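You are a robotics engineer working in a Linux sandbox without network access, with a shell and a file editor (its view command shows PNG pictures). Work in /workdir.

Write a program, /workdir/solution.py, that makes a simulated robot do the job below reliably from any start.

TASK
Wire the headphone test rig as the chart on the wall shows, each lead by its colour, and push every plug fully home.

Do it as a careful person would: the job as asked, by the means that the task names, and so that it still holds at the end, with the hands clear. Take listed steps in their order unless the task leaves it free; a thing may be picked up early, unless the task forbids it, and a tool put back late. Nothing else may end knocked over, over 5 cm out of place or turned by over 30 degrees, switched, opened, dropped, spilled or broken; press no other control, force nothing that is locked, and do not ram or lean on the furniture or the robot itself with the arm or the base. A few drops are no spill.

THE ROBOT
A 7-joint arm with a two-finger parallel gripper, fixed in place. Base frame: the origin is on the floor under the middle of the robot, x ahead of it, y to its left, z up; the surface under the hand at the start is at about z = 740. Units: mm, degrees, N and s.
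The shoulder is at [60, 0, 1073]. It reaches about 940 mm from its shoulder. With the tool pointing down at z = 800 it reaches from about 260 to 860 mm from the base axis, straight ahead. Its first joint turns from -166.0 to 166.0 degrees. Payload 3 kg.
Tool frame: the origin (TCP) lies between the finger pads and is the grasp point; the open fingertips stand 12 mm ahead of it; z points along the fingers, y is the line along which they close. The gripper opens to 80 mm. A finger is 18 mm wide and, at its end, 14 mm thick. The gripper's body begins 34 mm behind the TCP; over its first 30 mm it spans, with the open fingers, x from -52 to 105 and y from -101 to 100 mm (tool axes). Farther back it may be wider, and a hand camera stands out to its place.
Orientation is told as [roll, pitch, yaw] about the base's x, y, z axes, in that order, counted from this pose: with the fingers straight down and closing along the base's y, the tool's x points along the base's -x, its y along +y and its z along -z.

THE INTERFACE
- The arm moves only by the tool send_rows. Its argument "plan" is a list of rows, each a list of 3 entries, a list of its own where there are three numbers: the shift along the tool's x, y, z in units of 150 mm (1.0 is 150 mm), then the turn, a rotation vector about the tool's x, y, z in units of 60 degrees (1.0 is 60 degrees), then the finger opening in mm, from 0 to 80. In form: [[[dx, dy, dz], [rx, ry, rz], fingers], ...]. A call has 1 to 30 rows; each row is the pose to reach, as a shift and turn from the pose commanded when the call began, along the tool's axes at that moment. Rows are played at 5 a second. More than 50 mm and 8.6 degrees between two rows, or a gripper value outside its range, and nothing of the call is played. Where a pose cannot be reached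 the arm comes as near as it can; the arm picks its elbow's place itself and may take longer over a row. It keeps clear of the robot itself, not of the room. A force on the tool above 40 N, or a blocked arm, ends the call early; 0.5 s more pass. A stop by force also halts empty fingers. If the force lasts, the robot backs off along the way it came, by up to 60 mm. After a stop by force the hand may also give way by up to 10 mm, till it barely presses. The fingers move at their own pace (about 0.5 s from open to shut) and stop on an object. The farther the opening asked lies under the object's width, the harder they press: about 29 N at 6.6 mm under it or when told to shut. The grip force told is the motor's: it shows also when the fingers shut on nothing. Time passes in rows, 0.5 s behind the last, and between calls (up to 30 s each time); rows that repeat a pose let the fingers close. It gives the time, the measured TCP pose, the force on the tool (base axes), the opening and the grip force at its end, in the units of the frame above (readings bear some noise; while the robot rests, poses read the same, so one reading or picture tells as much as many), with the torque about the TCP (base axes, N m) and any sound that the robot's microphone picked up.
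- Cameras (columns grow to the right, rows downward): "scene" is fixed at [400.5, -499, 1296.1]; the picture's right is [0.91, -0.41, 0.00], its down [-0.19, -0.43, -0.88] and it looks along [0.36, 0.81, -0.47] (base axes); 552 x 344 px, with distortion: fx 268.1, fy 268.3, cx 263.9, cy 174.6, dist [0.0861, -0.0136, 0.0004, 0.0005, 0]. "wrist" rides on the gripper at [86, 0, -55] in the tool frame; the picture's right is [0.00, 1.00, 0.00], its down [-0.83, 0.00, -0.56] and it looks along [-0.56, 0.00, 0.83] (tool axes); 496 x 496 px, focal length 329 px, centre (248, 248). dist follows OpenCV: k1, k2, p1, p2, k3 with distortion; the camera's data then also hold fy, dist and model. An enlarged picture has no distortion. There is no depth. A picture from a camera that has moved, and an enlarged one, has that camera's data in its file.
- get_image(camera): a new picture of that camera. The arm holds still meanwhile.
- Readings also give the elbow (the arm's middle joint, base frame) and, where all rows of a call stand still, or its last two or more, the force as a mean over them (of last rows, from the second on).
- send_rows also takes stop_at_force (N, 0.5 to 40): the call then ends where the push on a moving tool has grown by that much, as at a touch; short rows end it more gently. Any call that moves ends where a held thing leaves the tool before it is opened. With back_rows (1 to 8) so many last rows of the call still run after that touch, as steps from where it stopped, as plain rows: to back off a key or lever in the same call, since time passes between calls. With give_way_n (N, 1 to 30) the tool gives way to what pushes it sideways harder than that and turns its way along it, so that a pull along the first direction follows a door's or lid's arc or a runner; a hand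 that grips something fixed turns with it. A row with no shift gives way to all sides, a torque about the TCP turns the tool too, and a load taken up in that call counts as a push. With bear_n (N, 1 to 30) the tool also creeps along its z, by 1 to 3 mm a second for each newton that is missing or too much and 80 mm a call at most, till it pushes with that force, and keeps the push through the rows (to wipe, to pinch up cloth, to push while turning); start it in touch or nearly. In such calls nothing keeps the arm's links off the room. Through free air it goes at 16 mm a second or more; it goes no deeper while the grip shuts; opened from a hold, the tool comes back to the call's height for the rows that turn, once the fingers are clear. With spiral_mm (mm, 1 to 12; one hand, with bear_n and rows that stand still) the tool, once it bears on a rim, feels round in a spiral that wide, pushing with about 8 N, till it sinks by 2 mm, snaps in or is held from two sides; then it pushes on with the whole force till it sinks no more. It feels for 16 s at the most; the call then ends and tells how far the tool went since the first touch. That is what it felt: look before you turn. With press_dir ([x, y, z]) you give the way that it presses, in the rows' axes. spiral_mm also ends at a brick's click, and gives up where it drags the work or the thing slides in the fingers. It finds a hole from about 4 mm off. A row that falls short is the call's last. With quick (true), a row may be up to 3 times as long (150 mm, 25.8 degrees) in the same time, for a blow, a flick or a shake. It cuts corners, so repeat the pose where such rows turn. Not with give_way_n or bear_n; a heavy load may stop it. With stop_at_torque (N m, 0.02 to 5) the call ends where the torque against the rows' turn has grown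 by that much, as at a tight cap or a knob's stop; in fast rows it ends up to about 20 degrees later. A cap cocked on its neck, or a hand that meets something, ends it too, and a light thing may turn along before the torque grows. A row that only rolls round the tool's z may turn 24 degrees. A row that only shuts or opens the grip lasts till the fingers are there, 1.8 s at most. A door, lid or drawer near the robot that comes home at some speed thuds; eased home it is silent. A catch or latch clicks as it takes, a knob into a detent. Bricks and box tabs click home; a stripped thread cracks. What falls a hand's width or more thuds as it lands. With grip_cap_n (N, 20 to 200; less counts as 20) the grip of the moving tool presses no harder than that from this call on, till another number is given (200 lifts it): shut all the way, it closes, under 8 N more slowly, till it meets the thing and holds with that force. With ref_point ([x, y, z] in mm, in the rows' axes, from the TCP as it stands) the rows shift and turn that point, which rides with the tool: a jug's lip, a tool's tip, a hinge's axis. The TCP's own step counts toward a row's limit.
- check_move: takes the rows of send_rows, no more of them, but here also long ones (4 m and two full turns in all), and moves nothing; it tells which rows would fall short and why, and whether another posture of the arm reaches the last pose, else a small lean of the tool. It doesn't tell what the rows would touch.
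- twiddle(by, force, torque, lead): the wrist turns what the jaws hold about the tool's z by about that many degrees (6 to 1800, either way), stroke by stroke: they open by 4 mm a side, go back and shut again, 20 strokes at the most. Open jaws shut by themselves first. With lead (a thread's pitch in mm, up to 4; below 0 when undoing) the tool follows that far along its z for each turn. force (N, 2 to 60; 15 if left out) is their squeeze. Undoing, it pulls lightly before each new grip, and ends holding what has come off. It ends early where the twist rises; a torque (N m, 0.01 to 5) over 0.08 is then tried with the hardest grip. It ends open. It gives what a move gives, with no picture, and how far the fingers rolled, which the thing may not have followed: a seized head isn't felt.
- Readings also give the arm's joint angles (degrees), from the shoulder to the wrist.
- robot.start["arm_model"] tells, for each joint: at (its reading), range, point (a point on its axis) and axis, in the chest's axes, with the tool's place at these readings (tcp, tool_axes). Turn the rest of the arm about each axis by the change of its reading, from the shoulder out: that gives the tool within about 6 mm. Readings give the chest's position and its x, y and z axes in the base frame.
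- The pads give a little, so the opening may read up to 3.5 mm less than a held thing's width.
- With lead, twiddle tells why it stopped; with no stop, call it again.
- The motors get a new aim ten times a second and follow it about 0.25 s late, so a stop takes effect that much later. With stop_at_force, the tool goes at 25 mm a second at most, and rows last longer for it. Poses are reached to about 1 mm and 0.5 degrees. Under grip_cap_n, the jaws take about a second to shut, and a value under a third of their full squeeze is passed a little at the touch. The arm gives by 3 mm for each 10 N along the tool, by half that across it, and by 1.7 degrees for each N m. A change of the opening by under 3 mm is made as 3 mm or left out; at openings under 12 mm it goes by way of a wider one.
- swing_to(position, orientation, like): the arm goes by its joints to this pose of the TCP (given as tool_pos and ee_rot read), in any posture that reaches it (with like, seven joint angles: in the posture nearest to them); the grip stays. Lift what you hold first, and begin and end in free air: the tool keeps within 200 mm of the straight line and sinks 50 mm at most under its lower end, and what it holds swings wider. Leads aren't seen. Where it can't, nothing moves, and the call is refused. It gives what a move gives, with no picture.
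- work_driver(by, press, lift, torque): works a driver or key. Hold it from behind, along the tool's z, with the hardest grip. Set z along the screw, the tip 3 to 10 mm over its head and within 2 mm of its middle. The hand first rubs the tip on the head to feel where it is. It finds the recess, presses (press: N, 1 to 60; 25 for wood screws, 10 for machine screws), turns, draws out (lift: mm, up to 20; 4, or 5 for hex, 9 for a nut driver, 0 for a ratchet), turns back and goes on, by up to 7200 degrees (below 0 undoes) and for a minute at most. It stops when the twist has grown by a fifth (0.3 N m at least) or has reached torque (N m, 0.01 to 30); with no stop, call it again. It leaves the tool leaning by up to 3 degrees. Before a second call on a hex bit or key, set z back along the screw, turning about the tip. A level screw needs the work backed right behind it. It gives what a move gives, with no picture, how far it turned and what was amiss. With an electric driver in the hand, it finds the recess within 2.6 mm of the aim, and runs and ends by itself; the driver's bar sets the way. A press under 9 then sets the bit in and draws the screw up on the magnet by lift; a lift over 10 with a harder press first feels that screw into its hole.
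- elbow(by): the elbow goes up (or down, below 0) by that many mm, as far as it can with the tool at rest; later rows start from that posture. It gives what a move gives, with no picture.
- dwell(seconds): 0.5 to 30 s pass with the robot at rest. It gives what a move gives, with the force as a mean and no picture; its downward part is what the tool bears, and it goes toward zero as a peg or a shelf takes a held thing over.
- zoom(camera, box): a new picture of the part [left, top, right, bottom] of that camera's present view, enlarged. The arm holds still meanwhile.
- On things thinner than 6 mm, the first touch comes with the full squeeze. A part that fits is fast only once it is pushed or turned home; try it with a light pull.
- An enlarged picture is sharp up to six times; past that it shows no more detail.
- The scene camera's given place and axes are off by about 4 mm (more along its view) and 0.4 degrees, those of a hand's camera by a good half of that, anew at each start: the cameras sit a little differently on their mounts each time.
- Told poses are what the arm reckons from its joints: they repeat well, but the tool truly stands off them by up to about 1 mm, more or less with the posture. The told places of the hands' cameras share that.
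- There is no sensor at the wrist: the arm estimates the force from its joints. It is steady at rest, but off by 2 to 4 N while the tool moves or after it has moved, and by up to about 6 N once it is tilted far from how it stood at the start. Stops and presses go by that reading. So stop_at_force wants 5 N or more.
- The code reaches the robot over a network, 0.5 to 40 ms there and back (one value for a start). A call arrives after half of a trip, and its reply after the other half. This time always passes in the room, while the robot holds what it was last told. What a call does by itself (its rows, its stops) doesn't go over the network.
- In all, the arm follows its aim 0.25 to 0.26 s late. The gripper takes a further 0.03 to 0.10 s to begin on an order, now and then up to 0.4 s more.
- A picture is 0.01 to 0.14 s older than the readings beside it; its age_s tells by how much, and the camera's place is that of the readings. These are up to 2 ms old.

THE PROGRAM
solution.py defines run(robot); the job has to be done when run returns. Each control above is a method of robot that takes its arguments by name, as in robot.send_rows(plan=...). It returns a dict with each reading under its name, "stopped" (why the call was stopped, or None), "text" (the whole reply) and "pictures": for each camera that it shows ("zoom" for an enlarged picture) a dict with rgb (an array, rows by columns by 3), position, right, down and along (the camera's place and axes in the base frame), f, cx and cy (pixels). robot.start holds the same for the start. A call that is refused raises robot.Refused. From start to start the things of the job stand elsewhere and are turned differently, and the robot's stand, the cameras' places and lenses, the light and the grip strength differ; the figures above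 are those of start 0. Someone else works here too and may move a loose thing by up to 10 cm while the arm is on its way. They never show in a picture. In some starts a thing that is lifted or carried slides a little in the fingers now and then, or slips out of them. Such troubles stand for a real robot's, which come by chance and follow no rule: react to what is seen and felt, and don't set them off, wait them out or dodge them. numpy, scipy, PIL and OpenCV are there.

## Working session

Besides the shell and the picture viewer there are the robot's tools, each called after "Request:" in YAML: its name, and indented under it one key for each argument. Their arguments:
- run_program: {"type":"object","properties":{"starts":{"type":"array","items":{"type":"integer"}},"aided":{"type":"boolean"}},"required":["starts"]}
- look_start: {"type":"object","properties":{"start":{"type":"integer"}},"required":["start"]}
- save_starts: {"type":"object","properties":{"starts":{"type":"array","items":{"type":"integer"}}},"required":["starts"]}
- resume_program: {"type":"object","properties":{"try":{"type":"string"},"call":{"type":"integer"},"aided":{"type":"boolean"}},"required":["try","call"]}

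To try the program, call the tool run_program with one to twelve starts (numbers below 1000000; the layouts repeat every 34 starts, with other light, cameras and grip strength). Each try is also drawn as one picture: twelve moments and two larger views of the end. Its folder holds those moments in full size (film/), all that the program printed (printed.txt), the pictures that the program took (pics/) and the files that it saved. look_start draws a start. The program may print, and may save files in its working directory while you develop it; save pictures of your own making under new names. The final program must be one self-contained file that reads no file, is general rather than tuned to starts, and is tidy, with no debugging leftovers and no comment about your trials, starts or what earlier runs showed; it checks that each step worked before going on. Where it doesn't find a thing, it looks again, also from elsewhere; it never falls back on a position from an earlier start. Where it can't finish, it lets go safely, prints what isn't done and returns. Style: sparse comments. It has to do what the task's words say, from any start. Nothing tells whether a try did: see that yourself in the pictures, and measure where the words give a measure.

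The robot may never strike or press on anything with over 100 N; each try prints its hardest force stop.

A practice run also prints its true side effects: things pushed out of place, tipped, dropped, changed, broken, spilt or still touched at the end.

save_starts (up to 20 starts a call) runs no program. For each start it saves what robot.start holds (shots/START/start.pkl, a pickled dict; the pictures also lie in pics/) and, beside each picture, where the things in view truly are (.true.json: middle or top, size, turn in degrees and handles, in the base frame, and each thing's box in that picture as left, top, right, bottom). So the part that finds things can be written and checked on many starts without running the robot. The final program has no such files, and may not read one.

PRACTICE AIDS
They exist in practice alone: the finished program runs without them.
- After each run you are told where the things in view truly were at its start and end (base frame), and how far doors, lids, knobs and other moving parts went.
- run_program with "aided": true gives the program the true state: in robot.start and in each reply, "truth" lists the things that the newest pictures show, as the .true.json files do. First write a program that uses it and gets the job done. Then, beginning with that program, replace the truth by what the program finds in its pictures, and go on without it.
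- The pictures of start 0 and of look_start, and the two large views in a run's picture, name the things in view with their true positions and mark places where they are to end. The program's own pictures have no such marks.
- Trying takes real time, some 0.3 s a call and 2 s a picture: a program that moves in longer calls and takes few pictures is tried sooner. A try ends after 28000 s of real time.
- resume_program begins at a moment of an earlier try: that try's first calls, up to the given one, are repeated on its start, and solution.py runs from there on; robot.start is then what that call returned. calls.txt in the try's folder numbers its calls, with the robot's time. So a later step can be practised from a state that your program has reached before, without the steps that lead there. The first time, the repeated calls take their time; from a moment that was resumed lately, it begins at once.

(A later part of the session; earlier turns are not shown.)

```bash
cd /workdir && cat src/a_geom.py src/b_rig.py src/c_calib.py src/d_chart.py
```

```text
"""Wires the headphone test rig as the wall chart shows. Units: mm, degrees, N."""
import collections
import copy
import itertools

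import cv2
import numpy as np
from scipy import ndimage
from scipy.optimize import least_squares
from scipy.spatial import cKDTree
from scipy.spatial.transform import Rotation

AHEAD, LEFT, UP = np.eye(3)
BENCH_Z = 740.0

# The rig. Its frame: x into the front panels, y to the left, origin on the floor under their middle.
BOX_TOP = BENCH_Z + 78
BOX_DEPTH = 120
RIG_HALF = 302
SOCKET_Y = np.array([273, 231, 161, 119, 77, 35, -35, -77, -119, -161, -231, -273], float)
SOCKET_Z = BENCH_Z + 45
WIDE_SOCKETS = range(4, 8)
DARK_PANELS = range(2, 10)


def unit(v):
    return v / np.linalg.norm(v, axis=-1, keepdims=True)


def heading(yaw):
    a = np.radians(yaw)
    return np.array([np.cos(a), np.sin(a), 0.0])


def bearing(v):
    return np.degrees(np.arctan2(v[1], v[0]))


def wrap(angle):
    return (angle + 180) % 360 - 180


def turn(rotvec):
    return Rotation.from_rotvec(rotvec, degrees=True).as_matrix()


def turn_of(matrix):
    return Rotation.from_matrix(matrix).as_rotvec(degrees=True)


def tool_axes(roll, pitch, yaw):
    return Rotation.from_euler('xyz', [roll, pitch, yaw], degrees=True).as_matrix() @ np.diag([-1.0, 1.0, -1.0])


class Frame:
    """A rigid pose: axes as the columns of R, origin p."""

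    def __init__(self, R=None, p=(0, 0, 0)):
        self.R = np.eye(3) if R is None else R
        self.p = np.array(p, float)

    def __matmul__(self, other):
        return Frame(self.R @ other.R, self.R @ other.p + self.p)

    def __call__(self, points):
        return np.asarray(points, float) @ self.R.T + self.p

    def inverse(self):
        return Frame(self.R.T, -self.R.T @ self.p)

    def shifted(self, by):
        return Frame(self.R, self.p + by)


def pose(p, yaw=0.0, pitch=0.0):
    return Frame(tool_axes(0, pitch, yaw), p)


def sample(image, uv, fill=None):
    """Bilinear lookup; pixel centres lie at half-integers."""
    uv = np.asarray(uv, np.float32)
    flat = uv.reshape(-1, 2) - 0.5
    count = len(flat)
    width = min(count, 1023) + 1
    grid = np.resize(flat, (count // width + 1, width, 2))
    mode = cv2.BORDER_REPLICATE if fill is None else cv2.BORDER_CONSTANT
    out = cv2.remap(image, grid, None, cv2.INTER_LINEAR, borderMode=mode, borderValue=(fill or 0,) * 4)
    return out.reshape((-1,) + image.shape[2:])[:count].reshape(uv.shape[:-1] + image.shape[2:])


class View:
    """A picture with its camera's pose (x right, y down, z along) and the tool's pose at that moment."""

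    def __init__(self, picture, camera=None, tool=None, gap=None):
        self.rgb = np.asarray(picture['rgb'], np.float32)
        self.camera = camera or told_camera(picture)
        self.focal = np.array([picture['f'], picture.get('fy', picture['f'])], float)
        self.centre = np.array([picture['cx'], picture['cy']], float)
        self.dist = picture.get('dist')
        self.tool, self.gap = tool, gap
        self.size = np.array(self.rgb.shape[1::-1])

    def project(self, points):
        q = (np.asarray(points, float) - self.camera.p) @ self.camera.R
        xy = np.clip(q[..., :2] / np.maximum(q[..., 2:], 1e-3), -20, 20)
        if self.dist is not None:
            r2 = np.minimum((xy ** 2).sum(-1, keepdims=True), 4)
            xy = xy * (1 + self.dist[0] * r2 + self.dist[1] * r2 ** 2)
        return xy * self.focal + self.centre

    def rays(self, uv):
        xy = (np.asarray(uv, float) - self.centre) / self.focal
        return np.concatenate([xy, np.ones_like(xy[..., :1])], -1) @ self.camera.R.T

    def on_plane(self, uv, axis, level):
        d = self.rays(uv)
        return self.camera.p + d * (level - self.camera.p[axis]) / d[..., axis:axis + 1]

    def shows(self, points, margin=2):
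        """Which points lie in the picture and are not behind a finger."""
        uv = self.project(points)
        seen = ((uv > margin) & (uv < self.size - margin)).all(-1)
        if self.tool is None:
            return seen
        to_tool = self.tool.inverse()
        eye, d = to_tool(self.camera.p), (np.asarray(points) - self.camera.p) @ self.tool.R
        run = np.minimum(d[..., :1], -1e-6)
        near, far = eye + d * (9 - eye[0]) / run, eye + d * (-9 - eye[0]) / run
        return seen & ~((near[..., 2] < 13.5) & (np.abs(far[..., 1]) > 0.47 * self.gap))


def told_camera(picture):
    axes = np.column_stack([picture['right'], picture['down'], picture['along']])
    return Frame(Rotation.from_matrix(axes).as_matrix(), picture['position'])


def chroma(rgb):
    """Log ratios red/green and blue/green, which shade leaves nearly alone."""
    logs = np.log(rgb + 8.0)
    return np.stack([logs[..., 0] - logs[..., 1], logs[..., 2] - logs[..., 1]], -1)


def ramp(x, low, high):
    return np.clip((x - low) / (high - low), 0, 1)


def plane_grid(xs, ys, zs):
    return np.squeeze(np.stack(np.meshgrid(xs, ys, zs, indexing='ij'), -1))
def find_rig(views):
    """Matches the row of pale, black, teal and grey box tops. Gives (score up to 1, rig frame in the base)."""
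    cell = 6.0
    axis = np.arange(-1200, 1201, cell)
    grid = plane_grid(axis, axis, [BOX_TOP])
    maps = np.zeros((4,) + grid.shape[:2], np.float32)
    count = np.zeros(grid.shape[:2], np.float32)
    for view in views:
        seen = view.shows(grid)
        rgb = sample(cv2.GaussianBlur(view.rgb, (0, 0), 1), view.project(grid))
        c = chroma(rgb)
        warmth = c[..., 0] - c[..., 1]
        level = rgb.max(-1) / np.percentile(view.rgb.max(-1), 85)
        teal = ramp(-warmth, 0.3, 0.45) * ramp(-c[..., 0], 0.15, 0.28) * ramp(c[..., 1], 0.55, 0.42)
        plain = ramp(np.abs(warmth), 0.34, 0.22)
        wood = ramp(warmth, 0.25, 0.4) * ramp(level, 0.35, 0.55)
        maps += seen * (np.stack([plain * ramp(level, 0.55, 0.75), plain * ramp(level, 0.72, 0.52), teal, wood]) - 0.3)
        count += seen
    maps /= np.maximum(count, 1) * 0.7
    span = np.arange(-62, 63) * cell
    offsets = plane_grid(span, span, [0.0])
    best = (-1.0, None)
    for yaw in range(-120, 121, 3):
        x, y = offsets @ heading(yaw), offsets @ heading(yaw + 90)
        row = (x > 0) & (x < BOX_DEPTH)
        parts = [row & (np.abs(y) > 202) & (np.abs(y) < RIG_HALF), row & (y > 6) & (y < 190),
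                 row & (y < -6) & (y > -190), (x < -90) & (x > -200) & (np.abs(y) < 250)]
        score = sum(weight * cv2.filter2D(layer, -1, (part / part.sum()).astype(np.float32))
                    for weight, layer, part in zip((0.25, 0.25, 0.4, 0.1), maps, parts))
        ahead = grid @ heading(yaw)
        score[(ahead < 350) | (np.hypot(grid[..., 0], grid[..., 1]) > 900)] = -1
        at = np.unravel_index(score.argmax(), score.shape)
        if score[at] > best[0]:
            best = (float(score[at]), Frame(turn(UP * yaw), grid[at] * [1, 1, 0]))
    return best
PAD_HALF, PAD_THICK, PAD_BACK, PAD_FRONT = 9.66, 8.93, -4.99, 8.87


def pad_lines(gap):
    """Edges of the black finger pads in the tool frame: (start, end, way out of the pad)."""
    x, back, front = PAD_HALF, PAD_BACK, PAD_FRONT
    lines = []
    for side in (-1, 1):
        inner, outer = side * (gap / 2 + 2.5), side * (gap / 2 + PAD_THICK)
        short = outer - side * 1.5
        lines += [([x, outer, front - 1.5], [x, outer, back + 1.5], [0, side, 0]),
                  ([x - 2, outer, back], [2 - x, outer, back], [0, side, 0]),
                  ([x, inner, front], [x, short, front], [0, 0, 1]),
                  ([-x, inner, back], [-x, short, back], [0, 0, -1])]
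    return np.array(lines, float)


def edge_normals(view, points, along, outward):
    uv = view.project(points)
    tangent = unit(view.project(points + 0.05 * along) - uv)
    normal = np.stack([-tangent[..., 1], tangent[..., 0]], -1)
    return uv, normal * np.sign(((view.project(points + 0.05 * outward) - uv) * normal).sum(-1, keepdims=True))


def peak_of(values):
    """Place and height of the highest value along the last axis, finer than a sample."""
    k = np.clip(values.argmax(-1), 1, values.shape[-1] - 2)[..., None]
    a, b, c = (np.take_along_axis(values, k + d, -1)[..., 0] for d in (-1, 0, 1))
    return k[..., 0] + np.clip((c - a) / np.maximum(2 * (2 * b - a - c), 1e-9), -1, 1), b


def find_pad_edges(view):
    """Gives (points in the tool frame, pixels on their edges, edge normals)."""
    lines = pad_lines(view.gap)
    local = lines[:, :1] + np.linspace(0, 1, 15)[:, None] * (lines[:, 1:2] - lines[:, :1])
    R = view.tool.R
    uv, normal = edge_normals(view, view.tool(local), (lines[:, 1:2] - lines[:, :1]) @ R.T, lines[:, 2:] @ R.T)
    grey = view.rgb.mean(-1)
    logs = np.log(cv2.GaussianBlur(grey, (0, 0), 0.8) + 10)
    steps = np.arange(-3, 3.01, 0.25)
    shifts = plane_grid(np.arange(-20, 21), np.arange(-20, 21), [0])[..., :2].reshape(-1, 1, 1, 2)
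    for finger in (slice(0, 4), slice(4, 8)):
        at, n = uv[finger] + shifts, normal[finger]
        contrast = np.minimum(sample(logs, at + 2 * n) - sample(logs, at - 2 * n), 0.5)
        uv[finger] += shifts[contrast.mean((1, 2)).argmax()]
    profile = sample(grey, uv[:, :, None] + steps[:, None] * normal[:, :, None]).mean(1)
    place, strength = peak_of(ndimage.gaussian_filter1d(profile, 3, order=1, mode='nearest'))
    found = uv[:, 7] + (steps[0] + 0.25 * place)[:, None] * normal[:, 7]
    clear = strength > 1.5
    return local[clear, 7], found[clear], normal[clear, 7]


def ring_template(socket, cell):
    axis = np.arange(-int(8.5 / cell), int(8.5 / cell) + 1) * cell
    r = np.hypot(*np.meshgrid(axis, axis))
    bore = 3.8 if socket in WIDE_SOCKETS else 2.4
    shape = ramp(r, bore - 0.2, bore + 0.6) * ramp(r, 6.7, 6.3)
    if socket not in DARK_PANELS:
        shape += 0.9 * ramp(r, 6.6, 7.0)
    return cv2.GaussianBlur(shape.astype(np.float32), (0, 0), 1.2)


def ring_scores(view, rig, socket, span, cell):
    """How well a socket's ring matches at places on the panel round it. Gives (scores, places)."""
    template = ring_template(socket, cell)
    edge, half = len(template) // 2, int(span / cell)
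    axis = np.arange(-half - edge, half + edge + 1) * cell
    grid = rig(plane_grid([0], SOCKET_Y[socket] + axis, SOCKET_Z + axis))
    scores = cv2.matchTemplate(sample(view.rgb.mean(-1), view.project(grid)), template, cv2.TM_CCOEFF_NORMED)
    whole = cv2.erode(view.shows(grid).astype(np.uint8), np.ones(template.shape, np.uint8))
    inner = (slice(edge, -edge),) * 2
    return scores * whole[inner], grid[inner]


def best_place(scores, places):
    i, j = np.unravel_index(scores.argmax(), scores.shape)
    at = np.array([peak_of(scores[i])[0], peak_of(scores[:, j])[0]]) + 0.5
    return sample(places.astype(np.float32), at).astype(float), scores[i, j]


def align_rig(views, rig):
    """Slides and turns a rough rig frame until its row of sockets falls on the rings seen."""
    tries = plane_grid(np.arange(-30, 31, 2.0), np.arange(-30, 31, 2.0), np.arange(-7, 7.1, 0.5)).reshape(-1, 3)
    angle = np.radians(tries[:, 2])
    total = np.zeros(len(tries))
    cell, span = 0.7, 63
    for view in views:
        eye = rig.inverse()(view.camera.p)
        for socket, y in enumerate(SOCKET_Y):
            scores = ring_scores(view, rig, socket, span, cell)[0]
            scores = cv2.dilate(ramp(scores, 0.45, 0.8), np.ones((7, 7), np.uint8))
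            at = np.column_stack([tries[:, 0] - y * np.sin(angle), tries[:, 1] + y * np.cos(angle), SOCKET_Z + 0 * angle])
            hit = eye + (at - eye) * eye[0] / (eye[0] - at[:, :1]) - [0, y, SOCKET_Z]
            total += sample(cv2.GaussianBlur(scores, (0, 0), 2), hit[:, :0:-1] / cell + len(scores) / 2, fill=0)
    dx, dy, yaw = tries[total.argmax()]
    return rig @ Frame(turn(UP * yaw), (dx, dy, 0))


def calibrate(views, rig):
    """Fits the rig's frame and the hand camera's mounting error to the sockets and the finger pads.

    Gives (rig frame, mounting error, the sockets that were seen where the fit puts them)."""
    told = [view.camera for view in views]
    blend = copy.copy(views[0])
    blend.rgb = np.mean([view.rgb for view in views], 0)
    pads, pad_uv, pad_normal = find_pad_edges(blend)
    views = [copy.copy(view) for view in views]

    def apply(x):
        error = Frame(turn(x[3:6]), x[:3])
        for view, camera in zip(views + [blend], told + told[:1]):
            view.camera = camera @ error
        return rig @ Frame(turn(UP * x[9]), x[6:9]), error

    def misfit(x, rings):
        frame = apply(x)[0]
        parts = [x / [2, 2, 3, 0.3, 0.3, 0.3, 20, 20, 1.0, 5],
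                 ((blend.project(blend.tool(pads)) - pad_uv) * pad_normal).sum(1) / 0.3]
        parts += [(view.project(frame(socket_place(socket))) - uv) / 0.5 for view, socket, uv in rings]
        return np.concatenate(parts)

    x = least_squares(misfit, np.zeros(10), args=([],), loss='soft_l1').x
    apply(x)
    rig = align_rig(views, rig)
    for span in (8, 4):
        frame, rings = apply(x)[0], []
        for view in views:
            for socket in range(12):
                place, score = best_place(*ring_scores(view, frame, socket, span, 0.5))
                if score > 0.65:
                    rings.append((view, socket, view.project(place)))
        x = least_squares(misfit, x, args=(rings,), loss='soft_l1', f_scale=2).x
    frame, error = apply(x)
    seen = {socket for view, socket, uv in rings if np.abs(view.project(frame(socket_place(socket))) - uv).max() < 2}
    trace('calibrate', x.round(2), len(rings), misfit(x, rings)[10 + len(pads):].std() * 0.5, misfit(x, rings)[10:10 + len(pads)].round(1))
    return frame, error, seen


def socket_place(socket):
    return np.array([0.0, SOCKET_Y[socket], SOCKET_Z])
# Chroma of each lead, counted from that of the bench's wood.
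COLOURS = {'white': (-0.16, 0.29), 'red': (0.89, 0.15), 'blue': (-0.57, 0.89),
           'yellow': (-0.02, -0.91), 'green': (-0.73, -0.20), 'orange': (0.41, -0.41)}
WALL_X = 260


def wood_colour(views):
    bench = plane_grid(np.arange(-300, -20, 8), np.arange(-400, 400, 8), [BENCH_Z])
    return np.median(np.concatenate([sample(view.rgb, view.project(bench[view.shows(bench)])) for view in views]), 0)


def read_chart(view, wood):
    """Finds the chart's row of dots, spaced like the sockets and two of a colour. Gives {colour: its two sockets}, or None."""
    cell = 1.5
    wall = plane_grid([WALL_X], np.arange(-450, 450, cell), np.arange(BOX_TOP, BOX_TOP + 450, cell))
    rgb = cv2.GaussianBlur(sample(view.rgb, view.project(wall)), (0, 0), 1.5)
    logs = cv2.blur(np.log(rgb + 20), (5, 5))
    contrast = np.minimum(*(np.linalg.norm(logs - np.roll(logs, side, 0), axis=-1) for side in (-9, 9)))
    contrast = np.where(view.shows(wall), np.minimum(contrast, 1.2), -20)
    tints = chroma(rgb) - chroma(wood)
    nearest = np.linalg.norm(tints[..., None, :] - np.array(list(COLOURS.values())), axis=-1).argmin(-1)
    layers = np.dstack([contrast] + [nearest == k for k in range(len(COLOURS))])
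    best, wiring = 5, None
    for scale in np.arange(0.5, 0.9, 0.01):
        dots = np.round((SOCKET_Y - SOCKET_Y[-1]) * scale / cell).astype(int)
        sums = sum(layers[dot:len(layers) - dots[0] + dot] for dot in dots)
        score = sums[..., 0] * (sums[..., 1:] == 2).all(-1)
        if score.max() > best:
            best, (across, height) = score.max(), np.unravel_index(score.argmax(), score.shape)
            row = nearest[across + dots, height]
            wiring = {colour: np.flatnonzero(row == k).tolist() for k, colour in enumerate(COLOURS)}
    return wiring
```

```bash
cd /workdir && cat src/h_arm.py src/g_grasp.py src/z_test.py
```

```text
class Blocked(Exception):
    """A move through free air met something or fell short."""


class Arm:
    """Moves the tool and takes pictures, both in the rig's frame once that is known."""

    def __init__(self, robot):
        self.robot = robot
        self.rig = Frame()
        self.reading = robot.start
        self.gap = 80.0
        self.aim = self.tool
        self.mount = self.tool.inverse() @ told_camera(robot.start['pictures']['wrist'])
        self.mount_error = Frame()
        self.lens = View(robot.start['pictures']['wrist'])
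        self.sounds = ''
        model = robot.start['arm_model']
        shoulder, elbow, wrist = np.array(model['point'])[[1, 3, 5]]
        hand = np.array(model['tool_axes']) @ (np.array(model['tcp']) - wrist)
        self.shoulder = shoulder + robot.start['chest position']
        self.length = np.linalg.norm(elbow - shoulder) + np.linalg.norm(wrist - elbow)
        self.wrist_middle = np.mean(model['range'][-1])
        self.wrist_offset, self.hand_length = np.hypot(hand[0], hand[1]), hand[2]

    @property
    def tool(self):
        return self.rig.inverse() @ Frame(tool_axes(*self.reading['ee_rot']), self.reading['tool_pos'])

    @property
    def force(self):
        return np.array(self.reading['force']) @ self.rig.R

    def set_rig(self, rig):
        self.aim = rig.inverse() @ self.rig @ self.aim
        self.rig = rig

    def spare_reach(self, tool):
        """By how much the arm could still stretch at this pose."""
        axis = tool.R[:, 2]
        v = tool.p - self.hand_length * axis - self.rig.inverse()(self.shoulder)
        along = v @ axis
        return self.length - np.hypot(np.linalg.norm(v - along * axis) - self.wrist_offset, along)

    def wrist_turn(self, tool):
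        """How far the last joint stands from the middle of its range at this pose."""
        azimuth = bearing(tool.p - self.rig.inverse()(self.shoulder))
        return wrap(bearing(tool.R[:, 1]) - 90 - azimuth + self.wrist_middle)

    def can_turn_to(self, tool):
        return abs(self.wrist_turn(tool)) < 150

    def path(self, stations, step):
        poses, last = [], self.aim
        for goal in stations:
            swing = self.wrist_turn(goal) - self.wrist_turn(last)
            swing += wrap(bearing(goal.R[:, 1]) - bearing(last.R[:, 1]) - swing)
            shift, lean = goal.p - last.p, turn_of(turn(-UP * swing) @ goal.R @ last.R.T)
            count = int(max(np.linalg.norm(shift) / step, np.linalg.norm(lean + UP * swing) / 8)) + 1
            poses += [Frame(turn(UP * swing * k) @ turn(lean * k) @ last.R, last.p + shift * k)
                      for k in np.arange(1, count + 1) / count]
            last = goal
        return poses

    def play(self, poses, **options):
        """Sends the poses as rows. Tells whether all of them were played."""
        for first in range(0, len(poses), 30):
            batch = poses[first:first + 30]
            rows = [self.aim.inverse() @ goal for goal in batch]
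            plan = [[(row.p / 150).tolist(), (turn_of(row.R) / 60).tolist(), float(self.gap)] for row in rows]
            self.reading = self.robot.send_rows(plan=plan, **options)
            self.aim = batch[-1]
            self.sounds += ' '.join(line for line in self.reading['text'].splitlines() if 'heard' in line)
            if self.reading['stopped']:
                self.aim = self.tool
                return False
        return True

    def go(self, *stations, gap=None, step=40.0, rest=0, **options):
        """A move through free air."""
        self.gap = self.gap if gap is None else gap
        goal = stations[-1]
        done = self.play(self.path(stations, step) + [goal] * rest, **options)
        shift, spin = self.tool.p - goal.p, turn_of(self.tool.R @ goal.R.T)
        # The robot's own aim isn't told; with no load it is where the tool stands, give or take some friction.
        trust = 0.3 if np.linalg.norm(shift) < 1.3 and np.linalg.norm(spin) < 0.6 else 1.0
        self.aim = Frame(turn(spin * trust) @ goal.R, goal.p + shift * trust)
        if not done or np.linalg.norm(shift) > 12:
            raise Blocked(self.reading['stopped'] or 'the pose is out of reach')

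    def grip(self, gap):
        self.gap = gap
        self.play([self.aim] * 2)
        return self.reading['finger_gap']

    def view_of(self, picture):
        told = self.rig.inverse() @ told_camera(picture)
        return View(picture, told @ self.mount_error, told @ self.mount.inverse(), self.reading['finger_gap'])

    def look(self):
        return self.view_of(self.robot.get_image(camera='wrist')['pictures']['wrist'])

    def find_mount(self):
        """Takes the camera's told place on the hand anew, with the arm at rest."""
        camera = told_camera(self.robot.get_image(camera='wrist')['pictures']['wrist'])
        self.mount = (self.rig @ self.tool).inverse() @ camera
        trace('mount', self.mount.p.round(2), self.mount.R[:, 2].round(4))

    def zoom(self, target, span):
        """An enlarged picture of what lies within `span` of the target."""
        self.lens.camera = self.tool @ self.mount @ self.mount_error
        half = min(span * self.lens.focal[0] / np.linalg.norm(target - self.lens.camera.p), self.lens.size[0] / 2)
        middle = np.clip(self.lens.project(target), half, self.lens.size - half)
        box = np.concatenate([middle - half, middle + half]).astype(int).tolist()
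        return self.view_of(self.robot.zoom(camera='wrist', box=box)['pictures']['zoom'])

    def viewpoint(self, target, distance, slant, yaw=0.0, off_axis=26):
        """A pose that shows the target clear of the fingers, from `slant` off the vertical or as near as reach allows."""
        for slant in np.arange(slant, slant + 50, 6):
            a = np.radians(slant)
            eye = np.asarray(target) - distance * (np.sin(a) * heading(yaw) - np.cos(a) * UP)
            R = tool_axes(0, off_axis - slant, yaw)
            tool = Frame(R, eye - R @ self.mount.p)
            if self.spare_reach(tool) > 25:
                break
        return tool
FINGER_TIP, FINGER_HALF, FINGER_THICK = 12, 9, 14
CABLE_OPENING = 16


def block(xs, ys, zs, cell):
    axes = [np.linspace(low, high, int((high - low) / cell) + 2) for low, high in (xs, ys, zs)]
    return plane_grid(*axes).reshape(-1, 3)


def shell(xs, ys, zs, cell=9):
    points = block(xs, ys, zs, cell)
    return points[(np.isin(points[:, 0], xs) | np.isin(points[:, 1], ys) | (points[:, 2] == zs[1]))]


HAND = np.concatenate([shell((-22, 22), (-101, 101), (-85, -33)), shell((-52, -22), (-60, 30), (-85, -41)),
                       shell((22, 105), (-25, 25), (-85, -43))])


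def finger_points(inner, outer, zs, cell):
    one = block((-FINGER_HALF, FINGER_HALF), (inner, outer), zs, cell)
    return np.concatenate([one, one * [1, -1, 1]])


def hand_points(opening):
    return np.concatenate([HAND, finger_points(opening / 2, opening / 2 + 18, (-33, FINGER_TIP), 9)])


def obstacles(seated):
    """Upright blocks (x from, x to, y from, y to, top): the rig, its ear couplers, the next table's tray, seated plugs."""
    fixed = [(0, BOX_DEPTH, -RIG_HALF, RIG_HALF, BOX_TOP), (26, 90, -174, -21, BOX_TOP + 18),
             (-320, -60, -800, -472, BENCH_Z + 56)]
    return np.array(fixed + [(-45, 0, y - 7, y + 7, SOCKET_Z + 7) for y in SOCKET_Y[list(seated)]])


def clearance(points, blocks):
    x, y, z = points.T[:, :, None]
    x0, x1, y0, y1, top = blocks.T
    return np.max([x0 - x, x - x1, y0 - y, y - y1, z - top], 0).min()


class Clutter:
    """Where leads lie or hang round a place: all that has a lead's colour in every view that shows it."""

    def __init__(self, sights, middle, span):
        axis = np.arange(-span, span + 1.0)
        self.corner = middle[:2] - span - 0.5
        self.grid = plane_grid(middle[0] + axis, middle[1] + axis, BENCH_Z + np.arange(2, 56, 4))
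        spots = [(tints.view.project(self.grid), tints.view.shows(self.grid)) for tints in sights]
        known = sum(seen.astype(int) for _, seen in spots) >= 2
        self.solid = {}
        for colour in COLOURS:
            votes = [np.where(seen, sample(tints.map(colour), uv), 1) for tints, (uv, seen) in zip(sights, spots)]
            self.solid[colour] = (np.min(votes, 0) > 0.5) & known
        self.update()

    def update(self):
        self.plan = np.any(list(self.solid.values()), (0, 3)).astype(np.float32)

    def leave_out(self, plug):
        offset = self.grid - plug.centre
        along = offset @ plug.axis
        aside = np.abs(offset @ unit(np.cross(UP, plug.axis)))
        inside = (along > -BODY_HALF - BOOT - 10) & (along < BODY_HALF + plug.pin + 2) & (aside < plug.radius + 1.5)
        for colour in (plug.colour, 'white'):
            self.solid[colour] &= ~inside
        self.update()

    def at(self, points):
        return sample(self.plan, (points[..., :2] - self.corner)[..., ::-1], fill=0)


class Grasp:
    """Where the tool takes a plug, with which opening, and how the plug then lies in the tool frame."""

    def __init__(self, plug, back, skew, pitch, roll, play):
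        a = np.radians(abs(wrap(2 * skew)) / 2)
        self.opening = 2 * (plug.radius / np.cos(a) + FINGER_HALF * np.tan(a) + play)
        R = tool_axes(roll, pitch, plug.yaw + skew)
        drop = np.abs(R[2]) @ [FINGER_HALF, self.opening / 2 + FINGER_THICK, FINGER_TIP]
        spot = plug.along(-back)
        self.depth = max(BENCH_Z + 1 + drop - spot[2], 6) / -R[2, 2]
        self.tool = Frame(R, spot - self.depth * R[:, 2])
        axis = unit(turn(UP * wrap(2 * skew) / 2) @ plug.axis @ R * [1, 0, 1])
        self.held = plug.at(UP * self.depth + back * axis, axis)


def placing(held, tip, yaw=0.0):
    """The tool pose that holds the plug level, pointing along yaw, with its tip at a place."""
    R = tool_axes(0, np.degrees(np.arctan2(-held.axis[2], -held.axis[0])), yaw)
    return Frame(R, tip - R @ held.tip)


def plan_grasp(arm, plug, socket, blocks, clutter=None):
    """The best grasp that also lets the plug be seated. Gives (cost, grasp); the grasp is None if there is none."""
    options = sorted((abs(back - 4) * 0.15 + (skew / 20) ** 2 + abs(pitch + 8) * 0.06 + abs(roll) * 0.3 + (5 - play) * 0.3,
                      back, skew, pitch, roll, play)
                     for back in (4, 0, 8, 11) for skew in (0, -12, 12, -24, 24, -36, 36)
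                     for pitch in (-8, -2, -14, -20) for roll in (0, -6, 6) for play in (5, 3))
    best = (np.inf, None)
    for cost, *option in options:
        if cost >= best[0]:
            break
        grasp = Grasp(plug, *option)
        if clutter:
            swept = finger_points(plug.radius + 1, grasp.opening / 2, (0, FINGER_TIP), 1.5)
            under = finger_points(grasp.opening / 2, grasp.opening / 2 + FINGER_THICK, (0, FINGER_TIP), 2)
            cost += 25 * clutter.at(grasp.tool(swept)).mean() + 12 * clutter.at(grasp.tool(under)).mean()
        poses = grasp.tool, placing(grasp.held, plug.seated(socket).tip)
        reach = min(arm.spare_reach(tool) for tool in poses)
        cost += max(25 - reach, 0) * 0.1
        if cost >= best[0] or reach < 4 or grasp.depth > 11 or not arm.can_turn_to(grasp.tool):
            continue
        room = min(clearance(grasp.tool(hand_points(grasp.opening)), blocks), clearance(poses[1](HAND), blocks))
        cost += max(7 - room, 0) * 0.5
        if room > 2 and cost < best[0]:
            best = (cost, grasp)
            grasp.note = (option, round(room, 1), round(reach))
    return best


def cable_grasps(arm, lead, site, blocks, tried):
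    """Upright poses that take the lead by its cable, as (cost, tool, length of cable to the plug), best first."""
    grasps, hand = [], hand_points(CABLE_OPENING)
    tips = finger_points(0, CABLE_OPENING / 2 + FINGER_THICK, (FINGER_TIP, FINGER_TIP), 4)
    whole = len(lead.plugs) == 2
    for tail in lead.tails:
        for k, flip in itertools.product(range(len(tail) * 2 // 3 if whole else 4, len(tail) - 1), (0, 180)):
            tool = pose([*tail[k, :2], BENCH_Z + FINGER_TIP], bearing(tail[k - 1] - tail[k + 1]) + flip)
            if arm.can_turn_to(tool) and arm.spare_reach(tool) > 5 and clearance(tool(hand), blocks) > 3:
                cost = ((len(tail) - k) * 0.15 if whole else k * 0.06) + abs(wrap(bearing(tool.R[:, 1]) - 90)) / 200
                cost += 5 * ramp(site.nearest(tool(tips)).min(), 10, 2) + 4 * ramp(loop_distance(tool(tips), site.loops), 12, 0)
                cost += sum(2 * ramp(np.linalg.norm(tool.p - place), 25, 10) for place in tried)
                grasps.append((cost + 10 * ramp(tool.p[0], -315, -335), tool, k * TRACE_STEP))
    return sorted(grasps, key=lambda grasp: grasp[0])


def plan_tow(arm, lead, sockets, anchor, site, later, blocks, tried):
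    """Where to take the cable and where to draw it, so that the plugs come to lie free. Gives two poses, or None.

    anchor is where the cable leaves the lead's seated plug, if there is one; later are the loops yet to be made."""
    best = (np.inf, None)
    for first_cost, tool, length in cable_grasps(arm, lead, site, blocks, tried)[:12:4]:
        trailer = unit((tool.p - lead.front) * [1, 1, 0])
        for distance, veer in itertools.product(range(30, 220, 15), range(-90, 91, 10)):
            pull = distance * heading(bearing(trailer) + veer)
            motion = towing(lead, tool.p, pull)
            goal = motion @ tool
            if goal.p[0] < -350 or not -380 < goal.p[1] < 400:
                continue
            if anchor is not None and np.linalg.norm(goal.p - anchor) > CABLE_LENGTH - length - 35:
                continue
            moved = lead.moved(motion)
            cost = first_cost + distance / 100 + (veer / 70) ** 2 + ramp(goal.p[0], -315, -350)
            cost += min(wiring_cost(moved, sockets, end, site) for end in (0, -1)) + 0.5 * sum(map(site.cost, moved.plugs))
            cost += 0.5 * sum(map(later.covered, moved.plugs)) + 8 * np.mean(site.nearest(moved.points) < 12)
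            if (cost < best[0] and arm.can_turn_to(goal) and arm.spare_reach(goal) > 5
                    and abs(arm.wrist_turn(goal) - arm.wrist_turn(tool)) < 150
                    and clearance(goal(hand_points(CABLE_OPENING)), blocks) > 3):
                best = (cost, (tool, goal))
                note = [(p.centre[:2].round(), round(p.yaw)) for p in moved.plugs], length, round(first_cost, 1), round(cost, 1)
    trace('tow', best[1] and note)
    return best[1]
DBG = {}


def trace(*a):
    line = ' '.join(str(x) for x in a)
    job = DBG.get('job')
    with open('log.txt', 'a') as f:
        f.write('%6.1f #%d %s\n' % (job.arm.reading['t'] if job else 0, DBG.get('n', 0), line))
    if line.startswith(('SETBACK', 'FETCH')):
        print(line[:70])


def compare(label, plug):
    job, best = DBG['job'], None
    for t in DBG.get('truth') or []:
        if t['name'] == plug.colour + ' plug':
            a = np.radians(t.get('tilt', 0))
            ax = heading(t['yaw'] + 90) * np.sin(a) - UP * np.cos(a)
            q = plug.at(np.array(t['centre']) - ax * (10 if plug.wide else 2), ax).moved(job.arm.rig.inverse())
            if best is None or np.linalg.norm(q.centre - plug.centre) < np.linalg.norm(best.centre - plug.centre):
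                best = q
    tilt = lambda p: np.degrees(np.arcsin(p.axis[2]))
    s = '%s %s yaw %.0f tilt %.1f' % (label, plug.centre.round(1), plug.yaw, tilt(plug))
    if best is not None and np.linalg.norm(best.centre - plug.centre) < 30:
        s += ' | err %s yaw %.1f | true z %.1f tilt %.0f' % ((plug.centre - best.centre).round(1), wrap(plug.yaw - best.yaw), best.centre[2], tilt(best))
    trace(s)


class Spy:
    def __init__(self, robot):
        self._r, self.start, self.Refused = robot, robot.start, robot.Refused

    def __getattr__(self, name):
        def call(**kw):
            r = getattr(self._r, name)(**kw)
            DBG['n'] = DBG.get('n', 0) + 1
            if r.get('pictures'):
                DBG['truth'] = r.get('truth')
                arm = DBG['job'].arm
                DBG.setdefault('pics', []).append(dict(n=DBG['n'], name=name, truth=r.get('truth'), rig=(arm.rig.R, arm.rig.p), err=(arm.mount_error.R, arm.mount_error.p),
                                                       mount=(arm.mount.R, arm.mount.p), gap=arm.reading['finger_gap'], wood=DBG['job'].wood))
            if name == 'send_rows':
                heard = [l for l in r['text'].splitlines() if 'heard' in l]
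                if (heard or r['stopped']) and 'spiral_mm' not in kw:
                    trace('NOTE', heard, r['stopped'])
                DBG.setdefault('joints', []).append(r['joint angles'])
            return r
        return call


def run(robot):
    import pickle
    DBG.clear()
    job = DBG['job'] = Job(Spy(robot))
    try:
        job.work()
    finally:
        pickle.dump({k: v for k, v in DBG.items() if k != 'job'}, open('dbg.pkl', 'wb'))
        print('seated', len(job.seated))


def show_scan(job):
    g = plane_grid(np.arange(40, -360, -1.5), np.arange(450, -450, -1.5), [BENCH_Z + 3])
    best = np.full(g.shape[:2], 1e9)
    im = np.zeros(g.shape, np.uint8)
    for t in job.sights:
        d = np.where(t.view.shows(g), np.linalg.norm(g - t.view.camera.p, axis=-1), 2e9)
        m = d < best
        im[m] = sample(t.view.rgb, t.view.project(g))[m]
        best = np.minimum(best, d)
    px = lambda p: (int((450 - p[1]) / 1.5), int((40 - p[0]) / 1.5))
    for lead in job.leads.values():
        for tail, plug in zip(lead.tails, lead.plugs):
            for p in tail[::3]:
                cv2.circle(im, px(p), 1, (0, 0, 0), -1)
            cv2.line(im, px(plug.centre), px(plug.tip), (255, 0, 255), 1)
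    cv2.putText(im, str(DBG['n']), (3, 16), 0, 0.55, (255, 0, 255), 2)
    DBG.setdefault('scans', []).append(im)


def show_grasp(clutter, grasp, plug):
    im = cv2.resize((np.dstack([clutter.plan] * 3) * 255).astype(np.uint8), None, fx=2, fy=2, interpolation=cv2.INTER_NEAREST)
    pts = np.concatenate([grasp.tool(finger_points(grasp.opening / 2, grasp.opening / 2 + 14, (12, 12), 3)), plug.spine()])
    for q in ((pts[:, :2] - clutter.corner) * 2).astype(int):
        cv2.circle(im, (int(q[1]), int(q[0])), 1, (255, 0, 0), -1)
    im = im[::-1, ::-1].copy()
    cv2.putText(im, str(DBG['n']), (3, 16), 0, 0.55, (255, 0, 255), 2)
    DBG.setdefault('grasps', []).append(im)
```

```bash
cd /workdir && cat src/e_plugs.py src/f_leads.py; cat dbg.py; ls runs | tail -8
```

```text
BODY_HALF, BOOT = 14, 10
CABLE_RADIUS, CABLE_LENGTH = 2, 280


class Plug:
    """A plug: the centre of its coloured body, and its axis toward the pin."""

    def __init__(self, colour, wide, centre=(0, 0, 0), axis=(1, 0, 0)):
        self.colour, self.wide = colour, wide
        self.radius, self.pin = (7, 30) if wide else (6, 14)
        self.centre, self.axis = np.array(centre, float), np.array(axis, float)

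    def at(self, centre, axis):
        return Plug(self.colour, self.wide, centre, axis)

    def moved(self, frame):
        return self.at(frame(self.centre), frame.R @ self.axis)

    def seated(self, socket):
        return self.at(socket_place(socket) - BODY_HALF * AHEAD, AHEAD)

    def along(self, distance):
        return self.centre + np.multiply.outer(distance, self.axis)

    def spine(self):
        return self.along(np.linspace(-BODY_HALF - BOOT, BODY_HALF + self.pin, 12))

    def footprint(self):
        """The plug's ends and the outsides of the fingers that take it."""
        aside = (self.radius + 16) * heading(self.yaw + 90)
        return np.array([self.tip, self.along(-BODY_HALF - BOOT), self.along(-4) + aside, self.along(-4) - aside])

    @property
    def tip(self):
        return self.along(BODY_HALF + self.pin)

    @property
    def yaw(self):
        return bearing(self.axis)


class Tints:
    """Per pixel of a view, from 0 to 1: how much it is of each lead's colour, and how dark."""

    def __init__(self, view, wood):
        self.view = view
        smooth = cv2.GaussianBlur(view.rgb, (0, 0), 0.8)
        self.chroma = chroma(smooth) - chroma(wood).astype(np.float32)
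        self.level = smooth.max(-1) / np.float32(wood.max())
        self.maps = {'dark': ramp(self.level, 0.55, 0.3)}

    def map(self, colour):
        if colour not in self.maps:
            goal = np.array(COLOURS[colour], np.float32)
            share = self.chroma @ goal / (goal @ goal)
            cosine = self.chroma @ unit(goal) / np.maximum(np.linalg.norm(self.chroma, axis=-1), 1e-3)
            like = ramp(share, 0.2, 0.75) * ramp(cosine, 0.85, 0.94)
            if colour == 'white':
                like *= ramp(share, 2.0, 1.5) * ramp(self.level, 0.35, 0.5)
            if colour == 'blue':
                like *= ramp(share, 0.38, 0.5)
            self.maps[colour] = like.astype(np.float32)
        return self.maps[colour]

    def at(self, colour, points):
        return sample(self.map(colour), self.view.project(points), fill=0)


def plug_scores(tints, kind, centres, axes):
    """For each pose: how well the body matches, and how well the boot and the cable behind it."""
    ray = unit(centres - tints.view.camera.p)
    across = unit(np.cross(axes, ray))
    slant = np.minimum(np.abs((axes * ray).sum(-1, keepdims=True)), 0.9)
    end = BODY_HALF + 2.5 + kind.radius * slant / np.sqrt(1 - slant ** 2)

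    def mean(colour, alongs, asides):
        return np.mean([tints.at(colour, centres + a * axes + b * across) for a in alongs for b in asides], 0)

    colour, r, stops = kind.colour, kind.radius, np.linspace(-0.85, 0.85, 6) * BODY_HALF
    body = (mean(colour, stops, (-0.6 * r, 0, 0.6 * r)) - 0.6 * mean(colour, stops, (-r - 2.5, r + 2.5))
            - 0.4 * mean(colour, (-end, end), (-0.6 * r, 0.6 * r)))
    cable = np.max([mean(colour, -BODY_HALF - BOOT - np.array([3, 6, 9]), [b]) for b in (-2, 0, 2)], 0)
    tail = (mean('dark', -BODY_HALF - np.array([3, 5, 7]), (-1.5, 1.5)) + cable) / 2
    return body, tail


def find_plugs(tints, kind):
    """The plugs of one colour that lie on the bench in this view, best first."""
    view = tints.view
    grid = plane_grid(np.arange(-340, 160, 1.5), np.arange(-520, 480, 1.5), [BENCH_Z + kind.radius])
    thick = cv2.blur(tints.at(kind.colour, grid), (5, 5))
    places = grid[(thick > 0.65) & (cv2.blur(thick, (21, 21)) < 0.85)]
    places = places[view.shows(places, 10) & ((places[:, 0] < -4) | (np.abs(places[:, 1]) > RIG_HALF + 4))]
    yaws = np.array([heading(yaw) for yaw in range(0, 360, 10)])
    centres, axes = np.repeat(places, len(yaws), 0), np.tile(yaws, (len(places), 1))
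    body, tail = plug_scores(tints, kind, centres, axes)
    score = np.where((body > 0.6) & (tail > 0.35), body + 0.5 * tail, 0)
    plugs = []
    while score.any():
        best = score.argmax()
        plugs.append(kind.at(centres[best], axes[best]))
        trace('  found', kind.colour, centres[best].round(), round(plugs[-1].yaw), body[best].round(2), tail[best].round(2))
        offset = centres - centres[best]
        score[np.hypot(offset @ axes[best] / 2.5, offset @ np.cross(UP, axes[best])) < 9] = 0
    return plugs


def outline(plug, view, swell=0.0):
    """The body's sides and front, and where the cable enters the boot: (points, ways along, ways out of the colour)."""
    ray = unit(plug.centre - view.camera.p)
    across = unit(np.cross(plug.axis, ray))
    over = np.cross(plug.axis, across)
    radius, parts = plug.radius + swell, []
    for side in (-1, 1):
        parts += [(plug.along(a) + side * radius * across, plug.axis, side * across)
                  for a in np.linspace(-0.85, 0.85, 10) * BODY_HALF]
    bulge = over * np.sign(ray @ plug.axis)
    for a in np.radians(np.arange(30, 151, 15)):
        parts.append((plug.along(BODY_HALF + swell) + radius * (np.cos(a) * across + np.sin(a) * bulge),
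                      np.cos(a) * bulge - np.sin(a) * across, plug.axis))
    parts += [(plug.along(-BODY_HALF - BOOT) + CABLE_RADIUS * over + b * across, across, plug.axis)
              for b in np.linspace(-0.8, 0.8, 5)]
    return np.array(parts).transpose(1, 0, 2)


def find_outline(tints, plug, span):
    """Looks for the body's edge within `span` of its outline. Gives (pixels, edge normals, weights)."""
    view = tints.view
    points, along, outward = outline(plug, view)
    uv, normal = edge_normals(view, points, along, outward)
    scale = view.focal[0] / ((plug.centre - view.camera.p) @ view.camera.R[:, 2])
    steps = np.arange(-span - 1, span + 1.01, 0.1)
    profile = sample(tints.map(plug.colour), uv[:, None] + scale * steps[:, None] * normal[:, None])
    place, drop = peak_of(-ndimage.gaussian_filter1d(profile, 5, order=1, mode='nearest')[:, 10:-10])
    found = uv + scale * (0.1 * place - span)[:, None] * normal
    inside = ((uv > 3) & (uv < view.size - 3)).all(-1)
    return found, normal / scale, ramp(drop, 0.012, 0.035) * inside


def fit_plug(sights, plug, slack, spans=(4, 2, 1.2)):
    """Fits the plug's pose to its outline in the views.

    slack tells how far it may be off: along, aside, in height, in yaw and in tilt.
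    Gives (plug, share of the outline that was found where the fit puts it)."""
    aside = unit(np.cross(UP, plug.axis))
    ways = np.array([plug.axis, aside, np.cross(plug.axis, aside)])
    slack = np.concatenate([slack, [0.25]])

    def posed(x):
        return plug.at(plug.centre + x[:3] @ ways, unit(plug.axis + np.radians(x[3:5]) @ ways[1:]))

    def errors(x, edges):
        return np.array([((tints.view.project(outline(posed(x), tints.view, x[5])[0]) - uv) * normal).sum(1)
                         for tints, (uv, normal, _) in zip(sights, edges)])

    def misfit(z, edges, weights):
        e = errors(z * slack, edges) / 0.3
        return np.concatenate([z, (weights * np.sign(e) * np.sqrt(np.log1p(e ** 2))).ravel()])

    z = np.zeros(6)
    for span in spans:
        edges = [find_outline(tints, posed(z * slack), span) for tints in sights]
        weights = np.array([edge[2] for edge in edges])
        z = least_squares(misfit, z, args=(edges, weights), xtol=1e-3, ftol=1e-3, max_nfev=15).x
    good = (np.abs(errors(z * slack, edges)) < 0.7) * weights
    trace('  fit', plug.colour, (z * slack).round(1), good.mean(1).round(2))
    return posed(z * slack), good.mean(1).min()
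TRACE_STEP = 4
LOOP_REACH = 162


def trace_cable(sights, plug):
    """Follows the cable from the boot to the lead's middle by a beam search."""
    bends = np.radians([0, -4, 4, -9, 9, -16, 16])
    paths = np.array([[[*plug.along(-BODY_HALF - BOOT)[:2], BENCH_Z + 3]]])
    angles, scores = np.radians([plug.yaw + 180]), np.zeros(1)
    for _ in range(CABLE_LENGTH // 2 // TRACE_STEP):
        parent = np.repeat(np.arange(len(paths)), len(bends))
        bend = np.tile(bends, len(paths))
        angle = angles[parent] + bend
        way = np.column_stack([np.cos(angle), np.sin(angle), 0 * angle])
        ends = paths[parent, -1] + TRACE_STEP * way
        probes = ends + np.multiply.outer([-1.5, 0, 1.5], np.cross(UP, way))
        score = scores[parent] + tint_in(sights, plug.colour, probes).mean(0) - 4 * bend ** 2
        keep = np.argsort(-score)[:250]
        paths, angles, scores = np.concatenate([paths[parent[keep]], ends[keep, None]], 1), angle[keep], score[keep]
    return paths[0]


def tint_in(sights, colour, points):
    return np.max([tints.at(colour, points) * tints.view.shows(points) for tints in sights], 0)


class Lead:
    """An unfinished lead on the bench: its loose plugs, the left one first, and the cable behind each."""

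    def __init__(self, plugs, tails):
        self.colour = plugs[0].colour
        self.front = np.mean([plug.centre for plug in plugs], 0)
        self.bight = np.mean([tail[-1] for tail in tails], 0)
        left = np.cross(UP, self.front - self.bight + 20 * AHEAD)
        order = np.argsort([-plug.centre @ left for plug in plugs])
        self.plugs, self.tails = [plugs[k] for k in order], [tails[k] for k in order]
        self.points = np.concatenate(self.tails + [plug.spine() for plug in plugs])

    def moved(self, frame):
        return Lead([plug.moved(frame) for plug in self.plugs], [frame(tail) for tail in self.tails])

    def lies_under(self, other, sights):
        points = np.concatenate([ndimage.zoom(tail, (4, 1), order=1) for tail in self.tails])
        points = points[cKDTree(other.points).query(points)[0] < 8]
        return any(((tints.at(self.colour, points) < 0.3) & (tints.at(other.colour, points) > 0.7)).sum() > 1 for tints in sights)


def loop_distance(points, loops):
    """How far the points keep from the bench areas under finished leads, given by their socket pairs."""
    distance = np.full(len(points), 500.0)
    for left, right in (SOCKET_Y[pair] for pair in loops):
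        half = (left - right) / 2 + CABLE_RADIUS
        away = np.hypot(np.minimum(points[:, 0] + LOOP_REACH - half, 0), points[:, 1] - (left + right) / 2)
        distance = np.minimum(distance, away - half)
    return distance.min()


def partner_after(plug, socket):
    """Where a plug will lie once the other end of its lead is in the socket: drawn in if far off, and splayed."""
    anchor = np.array([-40, SOCKET_Y[socket], plug.centre[2]])
    offset = plug.centre - anchor
    offset *= min(1, 200 / np.linalg.norm(offset))
    return plug.at(anchor + offset, unit(offset * [1, 0.9, 0] + 150 * AHEAD))


class Site:
    """What is round a lead: the loops of finished leads, and the other leads on the bench."""

    def __init__(self, loops, others):
        self.loops = loops
        self.tree = cKDTree(np.concatenate([lead.points[:, :2] for lead in others] + [[[1e4, 0]]]))

    def nearest(self, points):
        return self.tree.query(points[:, :2])[0]

    def covered(self, plug):
        """From 0 to 1: how surely a loop hangs in the way of taking this plug."""
        return ramp(loop_distance(plug.footprint(), self.loops), 10, -4)

    def cost(self, plug):
        x, y, _ = plug.centre
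        crowding = ramp(self.nearest(plug.spine()).min(), 26, 7)
        edges = 3 * ramp(x, -115, -50) + 8 * ramp(x, -240, -300) + 6 * ramp(y, -330, -390) + 6 * ramp(y, 350, 410)
        return 8 * self.covered(plug) + ramp(loop_distance(plug.footprint(), self.loops), 35, 10) + 2.5 * crowding + edges


def sequence(lead, sockets, end):
    """The poses that the lead's plugs will be taken from, beginning with its left (0) or right (-1) one."""
    return [lead.plugs[end]] + [partner_after(plug, sockets[end]) for plug in lead.plugs if plug is not lead.plugs[end]]


def wiring_cost(lead, sockets, end, site):
    plugs = sequence(lead, sockets, end)
    crossing = ramp((plugs[-1].centre[1] - SOCKET_Y[sockets[end]]) * (1 if end else -1), 90, 10)
    return sum(map(site.cost, plugs)) + 4 * crossing * (len(plugs) > 1)


def towing(lead, hitch, pull):
    """How the lead moves when its cable is drawn along at the hitch: like a trailer."""
    trailer = (hitch - lead.front) * [1, 1, 0]
    before = np.radians(wrap(bearing(trailer) - bearing(pull)))
    after = 2 * np.arctan(np.tan(before / 2) * np.exp(-np.linalg.norm(pull) / np.linalg.norm(trailer)))
    R = turn(UP * np.degrees(after - before))
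    return Frame(R, hitch + pull - R @ hitch)
import sys,glob,os
from util import *
def trace(*a): print(*a)
def compare(*a): pass
for f in sorted(glob.glob('/workdir/src/[a-y]_*.py')): exec(open(f).read())
def pics(run):
    d=pickle.load(open(f'runs/{run}/dbg.pkl','rb'))
    fs=sorted(glob.glob(f'runs/{run}/pics/*.png'),key=lambda f:int(os.path.basename(f).split('_')[0]))[2:]
    return {p['n']:dict(p,file=f) for p,f in zip(d['pics'],fs)}
def getview(p):
    pic=load(p['file']); t=Frame(*p['rig']).inverse()@told_camera(pic)
    return View(pic,t@Frame(*p['err']),t@Frame(*p['mount']).inverse(),p['gap'])
def label(im,s,size):
    im=cv2.resize(im,(size,size),interpolation=cv2.INTER_AREA); cv2.putText(im,str(s),(3,16),0,0.55,(255,0,255),2); return im
if __name__=='__main__' and sys.argv[2] in('scans','grasps'):
    ims=pickle.load(open(f'runs/{sys.argv[1]}/dbg.pkl','rb'))[sys.argv[2]]
    if len(sys.argv)>3: ims=eval('ims[%s]'%sys.argv[3])
    if sys.argv[2]=='scans': montage(ims,4 if len(ims)>9 else 3,'view/m.png',(420,187) if len(ims)>9 else (550,245))
    else: montage(ims,7,'view/m.png')
elif __name__=='__main__':
    P=pics(sys.argv[1]); sel=sys.argv[2]; size=int(sys.argv[3]) if len(sys.argv)>3 else 330
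    if sel=='full': ns=[n for n in P if P[n]['name']=='get_image' and n>14]
    elif '-' in sel: a,b=map(int,sel.split('-')); ns=[n for n in P if a<=n<=b]
    else: ns=[int(x) for x in sel.split(',')]
    montage([label(load(P[n]['file'])['rgb'],n,size) for n in ns],min(len(ns),1660//size),'view/m.png')
010_start0
010_start19
010_start5
010_start8
011_start0
011_start19
011_start5
011_start8
```

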